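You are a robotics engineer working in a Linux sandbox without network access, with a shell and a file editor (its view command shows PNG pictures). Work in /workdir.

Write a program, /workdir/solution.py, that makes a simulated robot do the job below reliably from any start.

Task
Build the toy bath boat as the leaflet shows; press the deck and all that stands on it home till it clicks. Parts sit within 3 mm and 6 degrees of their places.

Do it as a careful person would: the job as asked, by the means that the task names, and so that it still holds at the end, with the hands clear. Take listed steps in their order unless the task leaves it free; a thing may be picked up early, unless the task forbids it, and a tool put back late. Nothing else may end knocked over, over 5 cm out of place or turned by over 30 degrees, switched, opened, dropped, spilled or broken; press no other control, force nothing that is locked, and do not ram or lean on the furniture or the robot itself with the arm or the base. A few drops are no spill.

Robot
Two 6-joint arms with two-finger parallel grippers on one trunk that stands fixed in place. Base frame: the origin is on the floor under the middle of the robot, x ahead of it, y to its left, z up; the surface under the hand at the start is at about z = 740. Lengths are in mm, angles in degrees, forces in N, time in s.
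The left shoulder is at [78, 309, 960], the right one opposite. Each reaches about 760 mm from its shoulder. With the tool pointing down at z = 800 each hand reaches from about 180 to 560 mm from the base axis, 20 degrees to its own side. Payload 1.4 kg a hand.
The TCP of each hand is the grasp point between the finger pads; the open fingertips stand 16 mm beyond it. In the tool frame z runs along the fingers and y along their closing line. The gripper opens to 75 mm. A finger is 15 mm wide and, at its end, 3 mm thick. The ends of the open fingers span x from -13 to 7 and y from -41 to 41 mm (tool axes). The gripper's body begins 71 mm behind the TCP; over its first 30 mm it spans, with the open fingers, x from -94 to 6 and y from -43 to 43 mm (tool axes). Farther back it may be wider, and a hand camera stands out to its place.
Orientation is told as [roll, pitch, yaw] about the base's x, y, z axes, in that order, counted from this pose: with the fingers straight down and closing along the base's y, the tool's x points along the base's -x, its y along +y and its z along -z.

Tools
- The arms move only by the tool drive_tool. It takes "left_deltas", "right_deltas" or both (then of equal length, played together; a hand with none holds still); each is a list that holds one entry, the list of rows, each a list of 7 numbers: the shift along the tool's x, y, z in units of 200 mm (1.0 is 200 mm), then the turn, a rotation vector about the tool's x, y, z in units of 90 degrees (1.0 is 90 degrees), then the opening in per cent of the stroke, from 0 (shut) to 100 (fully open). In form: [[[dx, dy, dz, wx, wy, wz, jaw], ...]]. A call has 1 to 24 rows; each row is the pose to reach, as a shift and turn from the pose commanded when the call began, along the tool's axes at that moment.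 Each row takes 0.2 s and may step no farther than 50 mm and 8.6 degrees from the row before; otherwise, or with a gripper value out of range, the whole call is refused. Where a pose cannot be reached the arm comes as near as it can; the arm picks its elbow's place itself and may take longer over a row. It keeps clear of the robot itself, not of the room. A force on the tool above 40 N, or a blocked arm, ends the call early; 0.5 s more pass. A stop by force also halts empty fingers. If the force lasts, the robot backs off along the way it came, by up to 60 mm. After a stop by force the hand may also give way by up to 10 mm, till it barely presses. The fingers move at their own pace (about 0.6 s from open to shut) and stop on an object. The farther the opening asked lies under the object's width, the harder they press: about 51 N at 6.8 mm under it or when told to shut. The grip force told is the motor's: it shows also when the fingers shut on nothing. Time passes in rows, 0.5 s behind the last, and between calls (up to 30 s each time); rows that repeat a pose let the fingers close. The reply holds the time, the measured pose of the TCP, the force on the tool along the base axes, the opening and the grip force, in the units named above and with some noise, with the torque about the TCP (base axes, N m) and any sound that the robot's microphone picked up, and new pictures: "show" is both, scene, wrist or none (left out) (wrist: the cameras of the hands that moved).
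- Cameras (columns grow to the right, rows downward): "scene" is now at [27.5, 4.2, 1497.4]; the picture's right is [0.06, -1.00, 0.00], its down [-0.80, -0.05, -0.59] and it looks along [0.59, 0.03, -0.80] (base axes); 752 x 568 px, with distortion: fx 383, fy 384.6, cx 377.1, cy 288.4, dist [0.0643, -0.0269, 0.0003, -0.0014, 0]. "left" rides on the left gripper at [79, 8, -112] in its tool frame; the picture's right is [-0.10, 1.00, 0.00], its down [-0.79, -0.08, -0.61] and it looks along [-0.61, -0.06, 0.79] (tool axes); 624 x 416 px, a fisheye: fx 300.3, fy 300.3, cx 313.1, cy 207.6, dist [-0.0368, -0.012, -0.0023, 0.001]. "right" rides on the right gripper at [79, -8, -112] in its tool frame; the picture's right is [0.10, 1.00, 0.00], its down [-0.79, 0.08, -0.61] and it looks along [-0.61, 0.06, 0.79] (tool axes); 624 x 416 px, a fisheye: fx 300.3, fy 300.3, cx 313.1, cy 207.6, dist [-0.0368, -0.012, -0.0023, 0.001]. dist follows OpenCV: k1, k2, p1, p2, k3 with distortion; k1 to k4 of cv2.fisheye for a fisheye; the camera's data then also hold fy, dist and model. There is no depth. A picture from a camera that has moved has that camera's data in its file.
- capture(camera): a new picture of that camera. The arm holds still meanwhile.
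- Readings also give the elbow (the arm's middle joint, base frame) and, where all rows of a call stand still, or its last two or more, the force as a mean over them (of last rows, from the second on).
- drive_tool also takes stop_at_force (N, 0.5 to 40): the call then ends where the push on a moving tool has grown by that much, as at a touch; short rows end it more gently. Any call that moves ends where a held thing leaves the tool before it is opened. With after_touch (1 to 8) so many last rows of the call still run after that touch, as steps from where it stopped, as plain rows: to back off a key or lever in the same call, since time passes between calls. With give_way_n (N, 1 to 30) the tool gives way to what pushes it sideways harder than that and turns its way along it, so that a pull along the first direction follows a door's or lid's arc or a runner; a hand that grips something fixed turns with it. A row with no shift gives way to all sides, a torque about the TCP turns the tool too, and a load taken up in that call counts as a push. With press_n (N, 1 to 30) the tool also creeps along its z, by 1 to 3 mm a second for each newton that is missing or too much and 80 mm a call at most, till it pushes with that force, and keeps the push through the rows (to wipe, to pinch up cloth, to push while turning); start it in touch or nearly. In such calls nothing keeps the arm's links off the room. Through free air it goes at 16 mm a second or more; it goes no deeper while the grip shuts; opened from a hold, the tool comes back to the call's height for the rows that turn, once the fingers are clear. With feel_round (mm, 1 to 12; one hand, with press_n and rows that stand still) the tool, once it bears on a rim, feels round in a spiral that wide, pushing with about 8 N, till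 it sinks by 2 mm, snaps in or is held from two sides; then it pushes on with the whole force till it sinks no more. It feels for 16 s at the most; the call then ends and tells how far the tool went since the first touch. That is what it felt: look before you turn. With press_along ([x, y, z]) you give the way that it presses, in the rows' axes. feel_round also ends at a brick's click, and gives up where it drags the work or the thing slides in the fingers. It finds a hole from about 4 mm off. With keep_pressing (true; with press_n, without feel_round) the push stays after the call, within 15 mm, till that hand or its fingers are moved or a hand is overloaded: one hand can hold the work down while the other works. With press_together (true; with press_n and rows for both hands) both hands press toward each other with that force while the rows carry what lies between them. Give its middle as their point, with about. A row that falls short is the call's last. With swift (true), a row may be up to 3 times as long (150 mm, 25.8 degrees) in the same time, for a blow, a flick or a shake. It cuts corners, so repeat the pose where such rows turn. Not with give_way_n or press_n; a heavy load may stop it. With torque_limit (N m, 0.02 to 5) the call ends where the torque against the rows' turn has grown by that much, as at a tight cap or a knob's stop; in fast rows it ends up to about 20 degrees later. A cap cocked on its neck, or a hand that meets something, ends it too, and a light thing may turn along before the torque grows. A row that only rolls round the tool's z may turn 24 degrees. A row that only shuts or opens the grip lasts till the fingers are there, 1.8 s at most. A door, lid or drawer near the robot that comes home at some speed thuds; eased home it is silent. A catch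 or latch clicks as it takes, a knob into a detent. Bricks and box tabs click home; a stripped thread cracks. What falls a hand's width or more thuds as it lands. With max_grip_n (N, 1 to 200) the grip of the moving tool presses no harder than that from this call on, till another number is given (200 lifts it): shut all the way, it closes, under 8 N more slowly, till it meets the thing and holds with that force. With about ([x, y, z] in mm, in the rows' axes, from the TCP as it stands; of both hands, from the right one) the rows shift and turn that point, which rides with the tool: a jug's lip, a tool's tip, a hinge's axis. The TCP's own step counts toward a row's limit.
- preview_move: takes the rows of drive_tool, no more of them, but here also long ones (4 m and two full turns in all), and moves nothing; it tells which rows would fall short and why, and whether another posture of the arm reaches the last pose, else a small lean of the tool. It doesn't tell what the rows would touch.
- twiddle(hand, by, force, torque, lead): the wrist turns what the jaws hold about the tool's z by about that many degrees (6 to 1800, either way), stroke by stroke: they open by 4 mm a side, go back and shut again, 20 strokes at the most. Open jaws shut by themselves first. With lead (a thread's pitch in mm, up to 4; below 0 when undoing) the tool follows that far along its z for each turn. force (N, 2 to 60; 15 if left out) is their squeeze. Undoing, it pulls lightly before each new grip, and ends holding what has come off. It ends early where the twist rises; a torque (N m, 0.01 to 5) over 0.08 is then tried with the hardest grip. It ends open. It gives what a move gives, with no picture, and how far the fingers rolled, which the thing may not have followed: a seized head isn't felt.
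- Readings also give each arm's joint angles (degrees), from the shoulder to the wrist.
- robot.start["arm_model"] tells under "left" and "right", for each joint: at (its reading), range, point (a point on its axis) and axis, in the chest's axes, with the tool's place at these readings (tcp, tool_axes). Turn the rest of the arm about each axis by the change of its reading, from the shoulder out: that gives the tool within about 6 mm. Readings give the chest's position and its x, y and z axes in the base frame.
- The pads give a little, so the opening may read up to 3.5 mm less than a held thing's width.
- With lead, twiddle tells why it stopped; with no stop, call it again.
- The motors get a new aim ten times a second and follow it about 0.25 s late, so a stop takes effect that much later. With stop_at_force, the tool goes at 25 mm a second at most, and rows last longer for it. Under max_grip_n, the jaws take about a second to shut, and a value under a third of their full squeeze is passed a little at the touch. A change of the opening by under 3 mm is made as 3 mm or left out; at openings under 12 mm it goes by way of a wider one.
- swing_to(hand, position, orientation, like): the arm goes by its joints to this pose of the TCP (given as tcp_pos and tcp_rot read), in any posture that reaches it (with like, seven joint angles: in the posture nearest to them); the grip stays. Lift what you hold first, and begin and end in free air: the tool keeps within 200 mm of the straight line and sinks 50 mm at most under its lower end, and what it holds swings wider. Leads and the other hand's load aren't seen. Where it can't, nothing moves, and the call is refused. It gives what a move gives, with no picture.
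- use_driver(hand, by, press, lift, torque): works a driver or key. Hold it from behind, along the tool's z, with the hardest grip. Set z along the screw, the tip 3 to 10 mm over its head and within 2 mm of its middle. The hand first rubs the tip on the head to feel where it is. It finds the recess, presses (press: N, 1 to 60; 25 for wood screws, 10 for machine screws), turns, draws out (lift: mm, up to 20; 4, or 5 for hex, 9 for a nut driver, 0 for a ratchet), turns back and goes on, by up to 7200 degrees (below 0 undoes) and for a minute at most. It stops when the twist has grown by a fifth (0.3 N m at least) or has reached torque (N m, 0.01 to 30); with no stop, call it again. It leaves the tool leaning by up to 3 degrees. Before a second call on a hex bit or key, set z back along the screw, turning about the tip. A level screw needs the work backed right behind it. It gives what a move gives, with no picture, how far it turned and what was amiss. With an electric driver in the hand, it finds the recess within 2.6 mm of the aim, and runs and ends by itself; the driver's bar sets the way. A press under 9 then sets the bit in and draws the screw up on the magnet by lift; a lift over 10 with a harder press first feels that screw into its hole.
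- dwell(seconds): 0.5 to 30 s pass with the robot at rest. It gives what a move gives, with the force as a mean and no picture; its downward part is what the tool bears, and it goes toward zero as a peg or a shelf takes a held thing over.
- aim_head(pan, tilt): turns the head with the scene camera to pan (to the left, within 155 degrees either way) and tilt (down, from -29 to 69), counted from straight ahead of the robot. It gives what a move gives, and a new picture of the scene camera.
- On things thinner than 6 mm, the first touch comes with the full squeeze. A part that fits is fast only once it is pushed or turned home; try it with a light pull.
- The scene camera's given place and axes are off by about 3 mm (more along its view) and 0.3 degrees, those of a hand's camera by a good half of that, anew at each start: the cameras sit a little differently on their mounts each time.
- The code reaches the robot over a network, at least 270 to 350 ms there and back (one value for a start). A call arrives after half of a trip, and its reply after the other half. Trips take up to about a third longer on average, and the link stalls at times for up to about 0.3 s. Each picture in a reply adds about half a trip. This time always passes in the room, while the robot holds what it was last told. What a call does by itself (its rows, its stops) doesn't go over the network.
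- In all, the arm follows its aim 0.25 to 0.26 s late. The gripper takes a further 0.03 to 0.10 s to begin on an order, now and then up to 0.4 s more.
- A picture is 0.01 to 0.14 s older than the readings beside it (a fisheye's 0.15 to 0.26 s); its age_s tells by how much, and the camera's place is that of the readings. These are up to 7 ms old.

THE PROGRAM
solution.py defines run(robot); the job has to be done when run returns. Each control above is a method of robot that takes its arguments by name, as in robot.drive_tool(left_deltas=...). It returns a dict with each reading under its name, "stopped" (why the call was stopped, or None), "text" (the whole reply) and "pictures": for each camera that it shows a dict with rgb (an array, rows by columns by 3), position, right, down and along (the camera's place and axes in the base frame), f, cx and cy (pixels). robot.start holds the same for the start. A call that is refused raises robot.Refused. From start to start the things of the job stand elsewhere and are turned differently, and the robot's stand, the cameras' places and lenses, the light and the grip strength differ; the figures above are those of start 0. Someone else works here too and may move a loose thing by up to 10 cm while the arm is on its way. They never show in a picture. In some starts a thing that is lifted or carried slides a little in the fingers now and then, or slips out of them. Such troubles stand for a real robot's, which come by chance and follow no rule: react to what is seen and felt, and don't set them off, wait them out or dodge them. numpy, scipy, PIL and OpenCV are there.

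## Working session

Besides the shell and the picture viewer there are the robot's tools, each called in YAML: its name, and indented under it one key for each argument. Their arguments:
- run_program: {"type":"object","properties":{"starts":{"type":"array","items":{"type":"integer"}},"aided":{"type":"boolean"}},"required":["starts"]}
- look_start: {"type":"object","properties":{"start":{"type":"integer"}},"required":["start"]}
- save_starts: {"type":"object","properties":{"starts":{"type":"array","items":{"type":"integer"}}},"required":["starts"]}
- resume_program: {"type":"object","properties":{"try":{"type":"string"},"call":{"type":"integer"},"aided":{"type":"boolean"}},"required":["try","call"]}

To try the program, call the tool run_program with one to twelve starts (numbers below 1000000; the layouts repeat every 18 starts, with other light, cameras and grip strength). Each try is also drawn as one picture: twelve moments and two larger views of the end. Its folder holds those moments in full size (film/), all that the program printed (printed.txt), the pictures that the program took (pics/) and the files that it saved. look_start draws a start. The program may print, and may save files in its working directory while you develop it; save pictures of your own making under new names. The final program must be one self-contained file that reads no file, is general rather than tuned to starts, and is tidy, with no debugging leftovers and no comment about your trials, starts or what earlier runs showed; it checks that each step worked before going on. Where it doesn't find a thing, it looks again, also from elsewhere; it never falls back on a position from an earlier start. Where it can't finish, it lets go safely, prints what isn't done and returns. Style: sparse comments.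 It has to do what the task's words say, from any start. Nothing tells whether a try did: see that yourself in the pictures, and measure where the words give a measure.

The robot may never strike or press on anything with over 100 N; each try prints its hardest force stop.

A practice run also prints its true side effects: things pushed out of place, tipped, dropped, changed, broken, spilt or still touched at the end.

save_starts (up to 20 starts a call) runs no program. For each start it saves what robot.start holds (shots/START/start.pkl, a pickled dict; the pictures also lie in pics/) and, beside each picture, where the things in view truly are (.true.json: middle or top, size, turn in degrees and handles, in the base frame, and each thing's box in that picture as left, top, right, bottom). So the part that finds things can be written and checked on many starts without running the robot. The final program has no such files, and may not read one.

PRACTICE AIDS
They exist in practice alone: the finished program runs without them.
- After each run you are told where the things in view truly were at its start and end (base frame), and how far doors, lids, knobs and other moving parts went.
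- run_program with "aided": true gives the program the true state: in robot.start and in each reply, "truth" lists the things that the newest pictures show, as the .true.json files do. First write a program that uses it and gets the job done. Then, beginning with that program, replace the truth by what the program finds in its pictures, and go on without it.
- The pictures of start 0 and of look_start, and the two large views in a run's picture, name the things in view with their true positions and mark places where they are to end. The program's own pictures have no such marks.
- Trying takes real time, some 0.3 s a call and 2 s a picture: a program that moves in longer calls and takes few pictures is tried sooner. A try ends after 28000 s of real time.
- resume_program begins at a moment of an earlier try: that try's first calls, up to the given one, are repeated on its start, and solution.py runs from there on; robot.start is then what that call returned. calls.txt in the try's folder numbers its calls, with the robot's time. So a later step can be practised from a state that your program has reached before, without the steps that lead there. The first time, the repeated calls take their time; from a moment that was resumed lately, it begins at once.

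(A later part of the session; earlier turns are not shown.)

```bash
cd /workdir && cat src/g_rig.py src/i_scout.py
```

```text
# ---------------------------------------------------------------- moving and looking

LEAD = np.r_[9.0, 9.0, 12.0, np.radians([1.5, 1.5, 1.5])]
HOVER = 35.0


class Setback(Exception):
    """Something did not go as planned; the job takes stock and tries again."""


class Rig:
    def __init__(self, robot):
        self.robot, self.belief = robot, Belief()
        self.arms = [Arm(name, self.belief) for name in HANDS]
        self.head = Frame(np.eye(4), Frame(np.eye(4)), self.belief, self.belief.grow(spread(2, 2, 3.5, 0.3, 0.3, 0.3)))
        self.parts = [Part(kind, self.belief) for kind in ["hull"] + [step.kind for step in STEPS.values()] + ["board"]]
        self.hull, self.board = self.parts[0], self.parts[-1]
        self.clicks = 0
        self.note(robot.start)
        for arm in self.arms:
            arm.aim = arm.reading
            arm.mount.base = inv(arm.aim) @ camera_pose(robot.start["pictures"][arm.name])

    @property
    def known(self):
        return [part for part in self.parts if all(p.state != "lost" for p in self.parts if p.frame in part.frame.chain())]

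    def carried(self, part):
        """A part and all that is fitted on it."""
        return [other for other in self.parts if part.frame in other.frame.chain()]

    def belied(self, part, least=SEEN):
        """Whether the last picture should have shown a part, with what is fitted on it, and did not."""
        return sum((other.support - least) * other.edges for other in self.carried(part) if other.support is not None) < 0

    def note(self, reply):
        for arm in self.arms:
            arm.read(reading_pose(reply, arm.name))
            arm.width, arm.force = reply[arm.name + "_grip_width"], np.array(reply[arm.name + "_ft_force"])
        self.clicks += any(word in line for line in reply.get("text", "").splitlines() if "heard" in line for word in ("snap", "click"))

    def drive(self, arm, aims, mm=40.0, degrees=7.0):
        """Plays commanded poses, in steps of at most that size, and slowly enough for the joints' offsets to keep up."""
        path, offsets = [arm.aim], [arm.offsets(arm.nearest(T)) for T in [arm.aim] + aims]
        for aim, change in zip(aims, np.abs(np.diff(offsets, axis=0)).max(1)):
            path += between(path[-1], aim, mm, degrees, change / 0.65)
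        for first in range(1, len(path), 24):
            steps = [inv(arm.aim) @ T for T in path[first:first + 24]]
            rows = [np.r_[T[:3, 3] / 200, np.degrees(rotvec(T[:3, :3])) / 90, arm.jaw / OPEN * 100].tolist() for T in steps]
            reply = self.robot.drive_tool(**{arm.name + "_deltas": [rows]}, max_grip_n=arm.squeeze, show="none")
            self.note(reply)
            arm.aim, arm.parked = path[first:first + 24][-1], False
            if reply["stopped"] or "out of reach" in reply["text"]:
                arm.aim, arm.adrift = arm.reading, True
                raise Setback(f"the {arm.name} arm stopped: {reply['stopped'] or 'out of reach'}")

    def set_jaws(self, arm, width, squeeze=None):
        arm.jaw, arm.squeeze = min(width, OPEN), squeeze or arm.squeeze
        for _ in range(4):
            before = arm.width
            self.drive(arm, [arm.aim] * 3)
            if abs(arm.width - before) < 0.4 or abs(arm.width - arm.jaw) < 1.5:
                break

    def glide(self, arm, T, mm=15.0):
        """A short straight move to a true pose."""
        self.drive(arm, [arm.as_read(step) for step in between(arm.hand.T, T, mm, 5)], mm + 10)

    def lift(self, arm, height=HOVER):
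        self.glide(arm, shifted(arm.hand.T, UP * height), 8)

    def settle(self, arm, T, tolerance=0.7, span=25.0, height=1.5, tries=8):
        """Corrects for the joints' friction until the tool, and what lies within span of it, is at T."""
        target = arm.as_read(T)
        for k in range(tries + 1):
            error = gap(target, arm.reading)
            miss = max(np.linalg.norm(error[:2]), abs(error[2]) * tolerance / height, np.linalg.norm(error[3:]) * span)
            if miss < tolerance * (1 + 0.08 * k) or k == tries:
                return miss
            lead = gap(arm.aim, target)
            lead = np.clip(lead + 0.6 * error, -LEAD, LEAD) if k or (np.abs(lead) < LEAD).all() else np.zeros(6)
            self.drive(arm, [arm.forward(arm.nearest(nudge(target, lead)))])

    def lower(self, arm, T):
        """Goes straight down toward T until it is there or something holds the tool up."""
        target, stalls = arm.as_read(T), 0
        for _ in range(30):
            error, height = gap(target, arm.reading), arm.reading[2, 3]
            if -error[2] < 0.3 or stalls >= 2 and height - arm.aim[2, 3] > 9:
                return
            step = np.r_[0.5 * error[:2], -min(2.0, 1.2 - error[2]), 0.3 * error[3:]]
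            self.drive(arm, [arm.forward(arm.nearest(nudge(arm.aim, step)))])
            stalls = stalls + 1 if height - arm.reading[2, 3] < 0.25 * -step[2] else 0

    def press(self, arm, force):
        self.drive(arm, [arm.pushing(arm.reading, -UP * force)] * 2, 6, 2)

    def room(self, arm, T, limit, width=None, load=None, without=()):
        """The gap, up to the limit, between the arm with its hand at T and its load (shape, pose in the hand) and the parts."""
        movers = [(arm.shape(width), T)] + ([(load[0], T @ load[1])] if load else [])
        limit, forearm = min(limit, platform_gap(T) - 8), arm.forearm(T)
        for part in self.known:
            if part.state != "held" and part not in without:
                there = part.T
                limit = part.shape.distance(apply(inv(there), forearm), limit + 42) - 42
                for shape, place in movers:
                    limit = clearance(shape, place, part.shape, there, limit)
        return limit

    def raised(self, arm, T, height, load):
        points = arm.shape().extremes if load is None else np.r_[arm.shape().extremes, apply(load[1], load[0].extremes)]
        for _ in range(2):
            T = arm.forward(arm.nearest(shifted(T, UP * max(0.0, TABLE + height - apply(T, points)[:, 2].min()))))
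        return T

    def travel(self, arm, goal):
        """With the other arm aside, goes up, across by the joints and down, as low as the parts allow."""
        for other in self.arms:
            if other is not arm:
                self.park(other)
        self._travel(arm, goal)

    def _travel(self, arm, goal):
        load = (arm.load.shape, arm.load.frame.T) if arm.load else None
        routes, blind = [], len(self.known) < len(self.parts)
        for height in (45, 80, 125, 175, 210)[2 * blind:]:
            qa, qb = (arm.nearest(self.raised(arm, T, height, load)) for T in (arm.hand.T, goal))
            n = int(np.ceil(np.abs((qb - qa) * [1.6, 1.4, 1, 1, 1, 1]).max() / 6 + 1e-6))
            over = [self.raised(arm, arm.forward(qa + (qb - qa) * k / n), height, load) for k in range(n + 1)]
            up, down = between(arm.hand.T, over[0], 25, 5), between(over[-1], goal, 25, 5)
            room = min(min(self.room(arm, T, 18, load=load) for T in over), min(self.room(arm, T, 2, load=load) for T in up + down) + 16)
            routes.append((room, up + over[1:] + down))
            if room >= 17.9:
                break
        self.drive(arm, [arm.as_read(T) for T in max(routes, key=lambda route: route[0])[1]], 48, 7.4)

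    def park(self, arm):
        if not arm.parked:
            self._travel(arm, pose((200, 520 * arm.side, 985), rot("z", 58 * arm.side) @ TOOL_DOWN))
            if arm.adrift:
                # After a stop only an absolute move tells again which pose is commanded.
                turned = Rotation.from_matrix(arm.aim[:3, :3] @ TOOL_DOWN).as_euler("xyz", degrees=True)
                self.note(self.robot.swing_to(hand=arm.name, position=arm.aim[:3, 3].tolist(), orientation=turned.tolist()))
            arm.parked, arm.adrift = True, False

    def view(self, arm=None):
        """A new picture from an arm's camera, or from the head's."""
        camera = arm.name if arm else "scene"
        picture = self.robot.capture(camera=camera)["pictures"][camera]
        if arm:
            arm.read(camera_pose(picture) @ inv(arm.mount.base))
        else:
            self.head.parent.base = camera_pose(picture)
        return View(picture, arm.mount if arm else self.head, [Body(a.shape(), a.hand) for a in self.arms])

    def calibrate_mount(self, arm):
        """Finds the camera's place on the hand from the outline of the open fingers."""
        view = self.view(arm)
        view.blockers = []
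        _, self.belief.P = self.belief.fit([(view, Body(gripper(round(arm.width, 1), arm.side, False), arm.hand))], reaches=(10, 6, 4, 2, 2))

    def match(self, view, parts=None):
        """Fits parts to a picture; each one's support then tells whether it was where expected (None: not in sight)."""
        belief, bodies, close = self.belief, self.known, view.lens.fisheye
        prior, eye = belief.x.copy(), view.frame.world()[:3, 3]
        for part in parts or bodies:
            part.support = None
        outlines = [Outline(view, part, bodies) for part in parts or bodies if not close or np.linalg.norm(part.middle - eye) < 600]
        outlines = [outline for outline in outlines if outline.trust.sum() >= 5]
        shifts = []
        for outline in outlines:
            reach = min(3 * belief.doubt(view, outline.body) + 3, 70)
            shift, score = outline.search(reach, 2.0 if reach > 12 else 1.0)
            if score > (0.4 if outline.trust.mean() > 0.7 else 0.2):
                shifts.append((outline, shift))
        if shifts:
            belief.slide(shifts, prior)
        seen = [outline.body for outline in outlines]
        for reaches in ((5, 3) if close else (2.5, 2), (2,)):
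            if seen:
                outlines, P = belief.fit([(view, part) for part in seen], bodies, reaches, prior)
                for outline in outlines:
                    outline.body.support, outline.body.edges = outline.support(), outline.trust.sum()
                seen = [part for part in seen if part.support > SEEN]
        if seen:
            belief.P = P
        else:
            belief.x = prior

    def allow_slide(self, view, part):
        """Lets a held part lie elsewhere in the fingers if the picture is then clearly better explained."""
        belief, before, supports = self.belief, part.frame.T, []
        A = lever(before[:3, 3] - part.grasp.pad)
        x, P, slide = belief.x, belief.P, A @ spread(1.5, 0.1, 3, 0.3, 5, 0.3) @ A.T
        for share in (0, 1):
            belief.x, belief.P = x.copy(), P.copy()
            part.frame.loosen(share * slide)
            self.match(view, [part])
            supports.append(part.support or 0.0)
        belief.x, belief.P = x, P
        if supports[1] > supports[0] + 0.12:
            part.frame.loosen(slide)

    def look(self, arm):
        """Takes in a picture of a hand's camera; if nothing in it is where expected, another one, trusting the arm less."""
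        for again in (True, False):
            view = self.view(arm)
            if arm.load:
                self.allow_slide(view, arm.load)
            x, P = self.belief.x.copy(), self.belief.P.copy()
            self.match(view)
            supports = [part.support for part in self.known if part.support is not None and part.state != "held"]
            if not again or max(supports, default=1) > 0.5:
                return view
            self.belief.x, self.belief.P = x, P
            self.belief.fade(arm.rest, 1.0, spread(5, 5, 5, 1.2, 1.2, 1.2))


# ---------------------------------------------------------------- keeping track of the parts

SEARCH_ORDER = ("hull", "deck", "board", "mast", "cabin", "axle", "wheelhouse", "roof", "stack", "ring", "pennant", "beacon", "bollard", "ballast")
SWEEP = [(x, y, TABLE) for x, ys in ((620, (420, 140, -140, -420)), (370, (-520, -260, 0, 260, 520))) for y in ys]


class Scout:
    def __init__(self, rig, planner):
        self.rig, self.planner, self.mirages = rig, planner, []

    def finder(self, view, part):
        solids = [(apply(inv(part.T) @ other.T, points), paint) for other in self.rig.carried(part) for points, paint in other.shape.solids]
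        return Finder(view, self.rig.known, part.kind, Shape(solids) if len(solids) > len(part.shape.solids) else part.shape)

    def sightings(self, finder, part, pixel):
        board = self.rig.board
        pegs = [finder.on_peg(board.T @ pose(peg)) for peg in MAST_PEGS if part.kind == "mast" and board.state != "lost"]
        return pegs + (finder.identify(pixel, part.ways) if pixel is not None and (part.kind != "mast" or part.fallen) else [])

    def gather(self, view):
        """Looks in a picture for the parts that are lost."""
        rig = self.rig
        for part in sorted((part for part in rig.parts if part.state == "lost"), key=lambda part: SEARCH_ORDER.index(part.kind)):
            finder = self.finder(view, part)
            sightings = [finder.decide(self.sightings(finder, part, seed)) for seed in finder.seeds() or [None]]

            def merit(sighting):
                return sighting.score / 2 ** sum(kind == part.kind and np.linalg.norm(sighting.T[:3, 3] - p) < 30 for kind, p in self.mirages)

            best = max((sighting for sighting in sightings if sighting.score > FOUND), key=merit, default=None)
            if best:
                part.lay(best.T, 8, 6)
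                rig.match(view, [part])

    def overview(self):
        """With the arms aside, checks from above that the parts are where they are thought to be, and looks for those that aren't."""
        rig = self.rig
        for arm in rig.arms:
            rig.park(arm)
        view, loose = rig.view(), [part for part in rig.known if part.state == "loose"]
        x, P = rig.belief.x.copy(), rig.belief.P.copy()
        for part in loose:
            part.frame.loosen(on_table(1.5, 2))
        rig.match(view)
        rig.belief.x, rig.belief.P = x, P
        for part in loose:
            if rig.belied(part, 0.2 if part.kind in ("ballast", "mast") else 0.4):
                part.state = "lost"
        self.gather(view)

    def find(self, kind):
        """The loose parts of a kind; where the head sees none, the hands' cameras search the table."""
        rig = self.rig
        self.overview()
        for spot in SWEEP * 2 + [None]:
            parts = [part for part in rig.known if part.kind == kind and part.state == "loose"]
            if parts:
                return parts
            for arm, T in itertools.islice(self.planner.lookouts(np.array(spot), 110), 1) if spot else ():
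                arm.jaw = OPEN
                rig.travel(arm, T)
                self.gather(rig.look(arm))
            for part in rig.parts:
                part.fallen |= part.state == "lost" and spot == SWEEP[-1]
        raise Setback(f"no {kind} is in sight")

    def review(self, view, part):
        """Finds a part afresh in a close picture, near where it is thought to be."""
        before, middle = part.T, part.middle
        part.state = "lost"
        finder = self.finder(view, part)
        part.state = "loose"
        guesses = [before, pose(middle, rot("z", 180)) @ pose(-middle) @ before]
        return finder.decide([finder.refine(guess, 10) for guess in guesses] + self.sightings(finder, part, view.project(middle)), before)

    def inspect(self, part):
        """Makes sure from close by where a part is and which way round."""
        rig = self.rig
        for arm, T in itertools.islice(self.planner.lookouts(part.middle, part.shape.radius, rig.carried(part) + [rig.board]), 2):
            arm.jaw = OPEN
            rig.travel(arm, T)
            part.state = "lost"
            view = rig.look(arm)
            score, seen = self.review(view, part)
            if score > FOUND:
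                if apart(part.kind, seen, part.T) < 4 and np.linalg.norm(apply(seen, part.shape.middle) - part.middle) < 6:
                    part.frame.loosen(on_table(1.5, 2))
                else:
                    part.lay(seen, 8, 6)
                return rig.match(view, [part])
        self.mirages.append((part.kind, part.T[:3, 3]))
        part.state = "lost"
        raise Setback(f"the {part.kind} is not where it seemed")

    def check_window(self, view, part):
        """A standing wheelhouse shows which way it faces only to a hand that is about to take it by its sides."""
        score, seen = self.review(view, part)
        if score > FOUND and apart(part.kind, seen, part.T) > 90:
            part.lay(seen, 3, 3)
            raise Setback(f"the {part.kind} faces the other way")
```

```bash
cd /workdir && cat src/h_plan.py src/e_parts.py
```

```text
# ---------------------------------------------------------------- planning

# A move of one part: the arm, its grasp, how far the jaws open at either end, where the part goes and what that costs.
Move = collections.namedtuple("Move", "arm grasp opening release goal cost", defaults=[0.0])
DETOUR = 1.5
SPOTS = np.array([(x, y) for x in range(270, 500, 40) for y in range(-400, 401, 40)], float)
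# A part that is let go leaning this much still comes to stand.
ASLANT = [rot(axis, degrees) for axis in "xy" for degrees in (8, -8)]


def slant(T):
    """What tool poses cost for leaning, above all sideways."""
    return 2 * (1 + T[..., 2, 2]) + 12 * T[..., 2, 1] ** 2


def lowest(arm, T, width):
    """How high over the table the hand is at one or many poses; its body counts as lower than its fingertips."""
    points = arm.shape(width).extremes
    return (T[..., 2, :3] @ points.T + T[..., 2, 3:] - np.where(points[:, 2] < -20, 5.0, 0.0)).min(-1) - TABLE


def distance_from(spots, part):
    """How near a part comes to any of these spots on the table."""
    return np.linalg.norm(spots[:, None] - apply(part.T, part.shape.probes[::5])[:, :2], axis=2).min()


def unlikeness(part, places, T):
    """How far many poses of a part are from one, a turn by 15 degrees counting as 55 mm."""
    return np.linalg.norm((places - T)[:, :3] @ np.r_[part.shape.middle, 1], axis=1) + 150 * np.linalg.norm((places - T)[:, :3, :3], axis=(1, 2))


def cheaper(direct, roundabout):
    return roundabout if not direct or roundabout and roundabout.cost + DETOUR < direct.cost else direct


class Planner:
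    def __init__(self, rig):
        self.rig = rig

    def others(self, part):
        carried = self.rig.carried(part)
        return [other for other in self.rig.known if other not in carried]

    def opening(self, arm, part, place, g, extras=(12.0, 7.0)):
        """How far the jaws can be open round a part lying at place, on the way down and up; None if there is no room."""
        T, grazing = place @ g.T, g.pad in CORNERS
        way = [shifted(T, UP * up) for up in (0, 10, 22, HOVER)]
        if not arm.reaches(T, way[2]) or clearance(arm.shape(g.hold.width + 2.5), T, part.shape, place, 1.0) < 0.1:
            return None
        for extra in (6.0,) if grazing else extras:
            width = min(g.hold.width + extra, OPEN)
            if (lowest(arm, T, width) > (-1.0 if grazing else 0.2)
                    and all(clearance(arm.shape(width), step, part.shape, place, 1.0) > 0.3 for step in way)
                    and all(self.rig.room(arm, step, 2.0, width, without=self.rig.carried(part)) > 0.9 for step in way)):
                return width
        return None

    def fitting(self, part, seat):
        """The move that takes an upright part straight to its place on the boat, or None."""
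        options = []
        for arm in self.rig.arms:
            for g in fitting_grasps(part.kind):
                there = g.cost + arm.strain(seat @ g.T)
                options += [(there + arm.strain(part.T @ alike @ g.T), arm, g, alike) for alike in likenesses(part.kind)]
        for cost, arm, g, alike in sorted(options, key=lambda option: option[0]):
            if not np.isfinite(cost):
                break
            turned = g._replace(T=alike @ g.T)
            opening = self.opening(arm, part, part.T, turned)
            release = opening and self.opening(arm, part, seat, g, (8.0, 5.0))
            if release:
                return Move(arm, turned, opening, release, seat @ inv(alike))
        return None

    def fitting_strain(self, kind, places, seat):
        """For many upright places of a part, what its best grasp for the boat would cost there."""
        best = np.full(len(places), np.inf)
        for arm in self.rig.arms:
            for g in fitting_grasps(kind):
                there = g.cost + arm.strain(seat @ g.T)
                for alike in likenesses(kind)[::1 if KINDS[kind].symmetry else 3] if np.isfinite(there) else ():
                    best = np.minimum(best, there + arm.strain(places @ (alike @ g.T), 12))
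        return best

    def shared_grasps(self, arm, part, *places):
        """What each grasp costs for keeping clear of the table with the part lying in all these ways."""
        _, Ts, costs = all_grasps(part.kind)
        for place in places:
            costs = costs + np.where(lowest(arm, place @ Ts, 14) < -1, np.inf, slant(place @ Ts))
        return costs

    def righting_strain(self, part, places):
        """For many places of a part lying one way, what the best grasp that could stand it up would cost there."""
        grasps, best = all_grasps(part.kind)[0], np.full(len(places), np.inf)
        for arm in self.rig.arms:
            costs = np.min([self.shared_grasps(arm, part, places[0], resting(part.shape, R, np.zeros(2))) + 3 * (R[2, 2] < 1)
                            for R in [np.eye(3)] + ASLANT], 0)
            usable = (k for k in np.argsort(costs)[:min(300, np.isfinite(costs).sum())]
                      if clearance(arm.shape(grasps[k].hold.width + 2.5), grasps[k].T, part.shape, np.eye(4), 1.0) > 0.1)
            for k in itertools.islice(usable, 12):
                best = np.minimum(best, costs[k] + arm.strain(places @ grasps[k].T))
        return best

    def places(self, part, R, keep_off):
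        """Resting poses at the free spots of the table, turned every way about the vertical, and what they cost."""
        taken = np.concatenate([apply(other.T, other.shape.probes[::5])[:, :2] for other in self.others(part)] + [keep_off])
        room = np.linalg.norm(SPOTS[:, None] - taken, axis=2).min(1) - part.shape.radius
        costs = np.maximum(0, 1 - room / 90) * 2 + np.linalg.norm(SPOTS - part.middle[:2], axis=1) / 400
        free = np.flatnonzero(room > min(25, np.sort(room)[-8]))
        free = free[np.argsort(costs[free])[:45]]
        turns = [resting(part.shape, rot("z", a) @ R, np.zeros(2)) for a in range(0, 360, 15)]
        places = np.array([shifted(T, np.r_[spot, 0]) for spot in SPOTS[free] for T in turns])
        tried = sum(unlikeness(part, places, T) < 70 for T in part.tried)
        return places, np.repeat(costs[free], len(turns)) + 3.0 * tried

    def put_down(self, arm, part, g, places, costs):
        """The cheapest of these resting poses for a part in a grasp: its cost, the jaws' opening there and the pose."""
        costs = costs + arm.strain(places @ g.T)
        for k in np.argsort(costs)[:6]:
            if np.isfinite(costs[k]) and all(clearance(part.shape, places[k], other.shape, other.T, 12) >= 12 for other in self.others(part)):
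                release = self.opening(arm, part, places[k], g)
                if release:
                    return costs[k], release, places[k]
        return np.inf, None, None

    def transfer(self, part, places, costs):
        """The cheapest move that takes a part to one of these resting poses, or None."""
        places, costs = places[np.isfinite(costs)], costs[np.isfinite(costs)]
        if not len(places):
            return None
        grasps, Ts, _ = all_grasps(part.kind)
        options = []
        for arm in self.rig.arms:
            cost = self.shared_grasps(arm, part, part.T, places[0]) + arm.strain(part.T @ Ts)
            options += [(cost[k], arm, grasps[k]) for k in np.flatnonzero(np.isfinite(cost))]
        least, best, tested = np.inf, None, 0
        for cost, arm, g in sorted(options, key=lambda option: option[0]):
            if cost + costs.min() >= least or tested > (40 if best else 400):
                break
            if cost + (costs + arm.strain(places @ g.T)).min() < least:
                opening, tested = self.opening(arm, part, part.T, g), tested + 1
                total, release, goal = self.put_down(arm, part, g, places, cost + costs) if opening else (np.inf, None, None)
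                if total < least:
                    least, best = total, Move(arm, g, opening, release, goal, total)
        return best

    def standing(self, part, seat, keep_off):
        """The cheapest move that stands a part up within easy reach, or None."""
        strain = self.fitting_strain(part.kind, self.places(part, np.eye(3), keep_off)[0], seat)
        for R in [np.eye(3)] + ASLANT * (not part.upright):
            places, costs = self.places(part, R, keep_off)
            move = self.transfer(part, places, costs + strain + 3 * (R[2, 2] < 1))
            if move:
                return move
        return None

    def sequel(self, part, place, seat, keep_off):
        """What it would cost to stand a part up from another place."""
        base, part.frame.base = part.frame.base, place @ inv(part.T) @ part.frame.base
        move = self.standing(part, seat, keep_off)
        part.frame.base = base
        return move.cost if move else 25.0

    def shifting(self, part, seat, keep_off):
        """The cheapest move that lays a part where it can well be stood up, with the cost of both; or None."""
        moves = []
        for R in sorted(rests(part.kind), key=lambda R: angle(R[2], part.T[2, :3]))[:1 if part.upright else None]:
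            places, costs = self.places(part, R, keep_off)
            hoped = self.righting_strain(part, places)
            while len(moves) < 8 and (move := self.transfer(part, places, costs + hoped)):
                distance = unlikeness(part, places, move.goal)
                excess = self.sequel(part, move.goal, seat, keep_off) - hoped[distance.argmin()]
                moves.append(move._replace(cost=move.cost + excess))
                if excess < 2.5:
                    return min(moves, key=lambda move: move.cost)
                costs = costs + 4.0 * (distance < 90)
        return min(moves, key=lambda move: move.cost, default=None)

    def staging(self, part, seat, keep_off):
        move = self.standing(part, seat, keep_off)
        if move and (part.upright or move.cost < 4 + DETOUR):
            return move
        return cheaper(move, self.shifting(part, seat, keep_off))

    def pull(self, part):
        """How to draw a part nearer with the back of a finger laid on it: the arm, the tool's pose there and the stroke."""
        probes, options = apply(part.T, part.shape.probes), []
        top = probes[:, 2].max()
        for arm in self.rig.arms:
            out, hand = unit((part.middle - arm.foot) * [1, 1, 0]), arm.shape(OPEN)
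            tipping = probes[probes @ out < (probes @ out).min() + 0.45 * (probes[:, 2] - TABLE)]
            for lean, roll, swing, beyond in itertools.product((72, 66, 58, 48), (90, -90), (0, 12, -12), (40, 28, 20, 15, 11, 7)):
                R = rot("z", heading(out) + swing) @ rot("y", -lean) @ TOOL_DOWN @ rot("z", roll)
                tip = np.array([0.4, -np.sign(R[2, 1]) * (OPEN / 2 + 3), FINGERTIP])
                T = pose(np.r_[(part.middle + out * beyond)[:2], top + 14] - R @ tip, R)
                if not arm.reaches(shifted(T, out * 2)):
                    continue
                while (drop := clearance(hand, T, part.shape, part.T, 8.0)) > 0.3 and lowest(arm, T, OPEN) > 0:
                    T = shifted(T, -UP * max(drop, 0.5))
                if lowest(arm, T, OPEN) < 1 or hand.distance(apply(inv(T), tipping), 2.0) < 1:
                    continue
                # The stroke ends before a part that rolls gets to the fingertip.
                way = [shifted(T, UP * 20)] + [shifted(T, -out * mm) for mm in range(0, min(2 * beyond + 5, max(41, int(part.shape.radius))), 9)]
                way = list(itertools.takewhile(lambda step: arm.reaches(step) and self.rig.room(arm, step, 4.0, OPEN, without=[part]) > 3, way))
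                if len(way) > 3:
                    cost = lean / 24 + abs(swing) / 20 - min(beyond, 16) / 5 - len(way) / 4 + arm.strain(T) / 3
                    options.append((cost, arm, T, (way[-1] - T)[:3, 3]))
        return min(options, key=lambda option: option[0])[1:] if options else None

    def lookouts(self, point, radius=0.0, without=()):
        """Poses from which a hand's camera has a point close and clear before it, the best first, each from another side."""
        options, sights = [], []
        for arm, swing, lean, back in itertools.product(self.rig.arms, (0, -40, 40), (-15, 0, 15, 30, 45), (0, 45, 90, 150)):
            R = rot("z", heading(point - arm.foot) + swing) @ rot("y", -lean) @ TOOL_DOWN
            T = pose(point - R[:, 2] * (70 + 0.7 * radius + back), R)
            cost = arm.strain(T) + abs(swing) / 60 + abs(lean) / 40 + back / 40 + 1.0 * arm.parked
            if np.isfinite(cost) and lowest(arm, T, OPEN) > 35:
                options.append((cost, arm, T))
        for _, arm, T in sorted(options, key=lambda option: option[0]):
            eye = apply(T, arm.mount.T[:3, 3])
            line = np.linspace(point, eye, 40)
            hidden = any(part.shape.distance(apply(inv(part.T), line), 12) < 12 for part in self.rig.known if part not in without)
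            if not hidden and all(angle(eye - point, sight) > 18 for sight in sights) and arm.reaches(T) and self.rig.room(arm, T, 20, OPEN) > 19:
                sights.append(eye - point)
                yield arm, T


# ---------------------------------------------------------------- the parts and their places

X_AXIS, Y_AXIS = np.eye(3)[:2]
DEEP, SHORT = (0.0, 0.0, 5.5), (0.4, 0.0, 10.5)
# Points on the pads that may meet a hold, with what they cost; with the pads' very corners, a finger may graze the table.
CORNERS = ((4.9, 0.0, 14.0), (-4.7, 0.0, 13.4))
PAD_POINTS = {DEEP: 0.0, SHORT: 0.4, (3.2, 0.0, 12.0): 1.2, (-3.5, 0.0, 11.5): 1.2, (0.4, 0.0, 13.0): 2.5, CORNERS[0]: 5.0, CORNERS[1]: 5.0}

# A hold: its middle, the line the jaws close along (None round the part's z), its width and what it costs.
Hold = collections.namedtuple("Hold", "middle axis width cost")
# A kind of part: how many turns about z look alike (0: all), its pad point for fitting, and its holds, that for fitting first.
Kind = collections.namedtuple("Kind", "symmetry pad holds")
KINDS = {
    "hull": Kind(1, DEEP, [Hold((x, 0, 30), Y_AXIS, 58, abs(x) / 60) for x in (0, -40, 32, -80)] + [Hold((-100.8, 0, 33), X_AXIS, 3, 3)]),
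    "ballast": Kind(2, SHORT, [Hold((0, 0, 13.5), Y_AXIS, 22, 0), Hold((0, 0, 11), X_AXIS, 40, 0.3)]),
    "axle": Kind(2, SHORT, [Hold((0, y, 0), X_AXIS, 5, 0) for y in (8, -8, 0)] + [Hold((0, y, 12), Y_AXIS, 14, 2) for y in (38, -38)]),
    "deck": Kind(1, SHORT, [Hold((-12, 0, 18.8), Y_AXIS, 28.4, 0), Hold((-10, 0, 10), Y_AXIS, 58, 0.2), Hold((-17.1, 0, 18.4), X_AXIS, 66.4, 0.8),
                            Hold((-79.5, 0, 28), None, 11.4, 4)]),
    "bollard": Kind(0, DEEP, [Hold((0, 0, 13), None, 15, 0)]),
    "ring": Kind(0, SHORT, [Hold((0, 0, 6.6), None, 32, 0)]),
    "cabin": Kind(1, DEEP, [Hold((0, 0, 22), Y_AXIS, 40, 0), Hold((24.2, 0, 33.5), X_AXIS, 15.8, 2), Hold((-4.1, 0, 33.5), None, 9.8, 4)]),
    "stack": Kind(0, DEEP, [Hold((0, 0, 35), None, 18, 0.5), Hold((0, 0, 24), None, 18, 0), Hold((0, 0, 6), None, 18, 1.5)]),
    "wheelhouse": Kind(1, DEEP, [Hold((0, 0, 19), Y_AXIS, 36, 0), Hold((0, 0, 17), X_AXIS, 26, 0)]),
    "roof": Kind(2, SHORT, [Hold((0, 0, 6.6), Y_AXIS, 44, 0), Hold((0, 0, 6.6), X_AXIS, 30, 0), Hold((0, 0, 16), None, 5.6, 3)]),
    "beacon": Kind(0, SHORT, [Hold((0, 0, 7), None, 15, 0)]),
    "mast": Kind(0, DEEP, [Hold((0, 0, 46), None, 9.4, 0)]),
    "pennant": Kind(1, DEEP, [Hold((0, 0, 14), None, 12, 0), Hold((0, 0, 10.5), UP, 21, 0)]),
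    "board": Kind(2, None, []),
}

REVERSIBLE = ("ballast", "axle", "ring")
APT_TO_LIE = ("stack", "wheelhouse", "pennant")
MAST_PEGS = ((-40.5, 0, 9.8), (40.5, 0, 9.8))

# A step of the leaflet: the part, the step it stands on, its place there, the height at which it first meets that, whether it clicks.
Step = collections.namedtuple("Step", "kind on place entry clicks")
STEPS = {
    "ballast": Step("ballast", "hull", (28.2, 0, 3.6), 6.0, False),
    "axle": Step("axle", "hull", (-14.1, 0, 28.9), 13.6, False),
    "deck": Step("deck", "hull", (0, 0, 32.7), 8.0, True),
    "port bollard": Step("bollard", "deck", (42.2, 16.1, 12.8), 6.6, True),
    "starboard bollard": Step("bollard", "deck", (42.2, -16.1, 12.8), 6.6, True),
    "lower ring": Step("ring", "deck", (-79.5, 0, 12.8), 20.8, False),
    "upper ring": Step("ring", "deck", (-79.5, 0, 21.9), 11.7, False),
    "cabin": Step("cabin", "deck", (-17.1, 0, 12.8), 8.0, True),
    "aft stack": Step("stack", "cabin", (-28.2, 0, 28.1), 8.0, True),
    "fore stack": Step("stack", "cabin", (-4.1, 0, 28.1), 8.0, True),
    "wheelhouse": Step("wheelhouse", "cabin", (24.2, 0, 28.1), 7.7, True),
    "roof": Step("roof", "wheelhouse", (0, 0, 25.9), 6.1, True),
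    "beacon": Step("beacon", "roof", (0, 0, 10.8), 8.2, True),
    "mast": Step("mast", "deck", (72.4, 0, 12.8), 10.6, True),
    "pennant": Step("pennant", "mast", (0, 0, 80.4), 9.6, True),
}

# A grasp: the tool's pose in the part's axes, and the hold it uses.
Grasp = collections.namedtuple("Grasp", "T hold pad cost")


def grasp(hold, closing, approach, pad, cost=0.0):
    R = np.c_[np.cross(closing, approach), closing, approach]
    return Grasp(pose(hold.middle - R @ pad, R), hold, pad, cost + hold.cost)


def likenesses(kind):
    n = KINDS[kind].symmetry or 24
    return [pose(R=rot("z", 360 * k / n)) for k in range(n)]


def apart(kind, A, B):
    """By how many degrees two poses of a part differ in looks."""
    R = A[:3, :3].T @ B[:3, :3]
    if not KINDS[kind].symmetry:
        return angle(R[2], UP)
    return min(np.degrees(np.linalg.norm(rotvec(R @ alike[:3, :3]))) for alike in likenesses(kind))


@functools.lru_cache(maxsize=None)
def fitting_grasps(kind):
    """Grasps from straight above with the jaws across the boat (along it for the axle), in the axes of the part's place."""
    _, pad, holds = KINDS[kind]
    if kind == "axle":
        return [grasp(hold, s * X_AXIS, -UP, pad) for hold, s in zip(holds, (1, -1))]
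    turns = (0, 180, 45, -45) if kind in ("ring", "stack") else (0, 180)
    return [grasp(holds[0], rot("z", a) @ -Y_AXIS, -UP, pad, abs(a) % 180 / 150) for a in turns]


@functools.lru_cache(maxsize=None)
def all_grasps(kind):
    grasps = []
    for hold in KINDS[kind].holds:
        lines = [rot("z", a) @ X_AXIS for a in np.arange(0, 360, 7.5)] if hold.axis is None else [hold.axis, -hold.axis]
        for closing in lines:
            for a in np.radians(np.arange(0, 360, 5)):
                approach = turn(closing * a) @ (X_AXIS if closing[2] else -UP)
                grasps += [grasp(hold, closing, approach, pad, cost) for pad, cost in PAD_POINTS.items()]
    return grasps, np.array([g.T for g in grasps]), np.array([g.cost for g in grasps])


@functools.lru_cache(maxsize=None)
def rests(kind):
    """The ways in which a part can lie on the table, upright first."""
    found = []
    for down in [-UP] + [s * axis for axis in (X_AXIS, Y_AXIS) for s in (-1, 1)] + [UP]:
        R = SHAPES[kind].toppled(aligning(down, -UP))
        alike = [T[:3, :3] @ R[2] * s for T in likenesses(kind) for s in ((1, -1) if kind in REVERSIBLE else (1,))]
        if all(angle(up, other[2]) > 25 for up in alike for other in found):
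            found.append(R)
    return found


def resting(shape, R, xy):
    """The pose in which a shape so turned lies on the table with its middle over xy."""
    return pose(np.r_[xy[:2] - (R @ shape.middle)[:2], TABLE - (shape.extremes @ R[2]).min()], R)


def on_table(mm, degrees):
    return spread(mm, mm, 0.1, 0.1, 0.1, degrees)


class Part(Body):
    """A thing of the job; its state is lost, loose, held or fitted."""

    def __init__(self, kind, belief):
        super().__init__(SHAPES[kind], Frame(np.eye(4), None, belief, belief.grow(on_table(1, 1))))
        self.kind, self.state, self.fallen, self.edges, self.tried = kind, "lost", False, 0.0, []
        self.support = self.grasp = self.origin = None

    @property
    def T(self):
        return self.frame.world()

    @property
    def middle(self):
        return apply(self.T, self.shape.middle)

    @property
    def upright(self):
        return self.T[2, 2] > 0.95 or self.kind == "axle" and abs(self.T[2, 1]) < 0.2

    @property
    def ways(self):
        return rests(self.kind)[:None if self.fallen or self.kind in APT_TO_LIE else 1]

    def lay(self, T, mm, degrees):
        A = lever(-T[:3, :3] @ self.shape.middle)
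        self.frame.reset(T, A @ on_table(mm, degrees) @ A.T)
        self.state = "loose"
```

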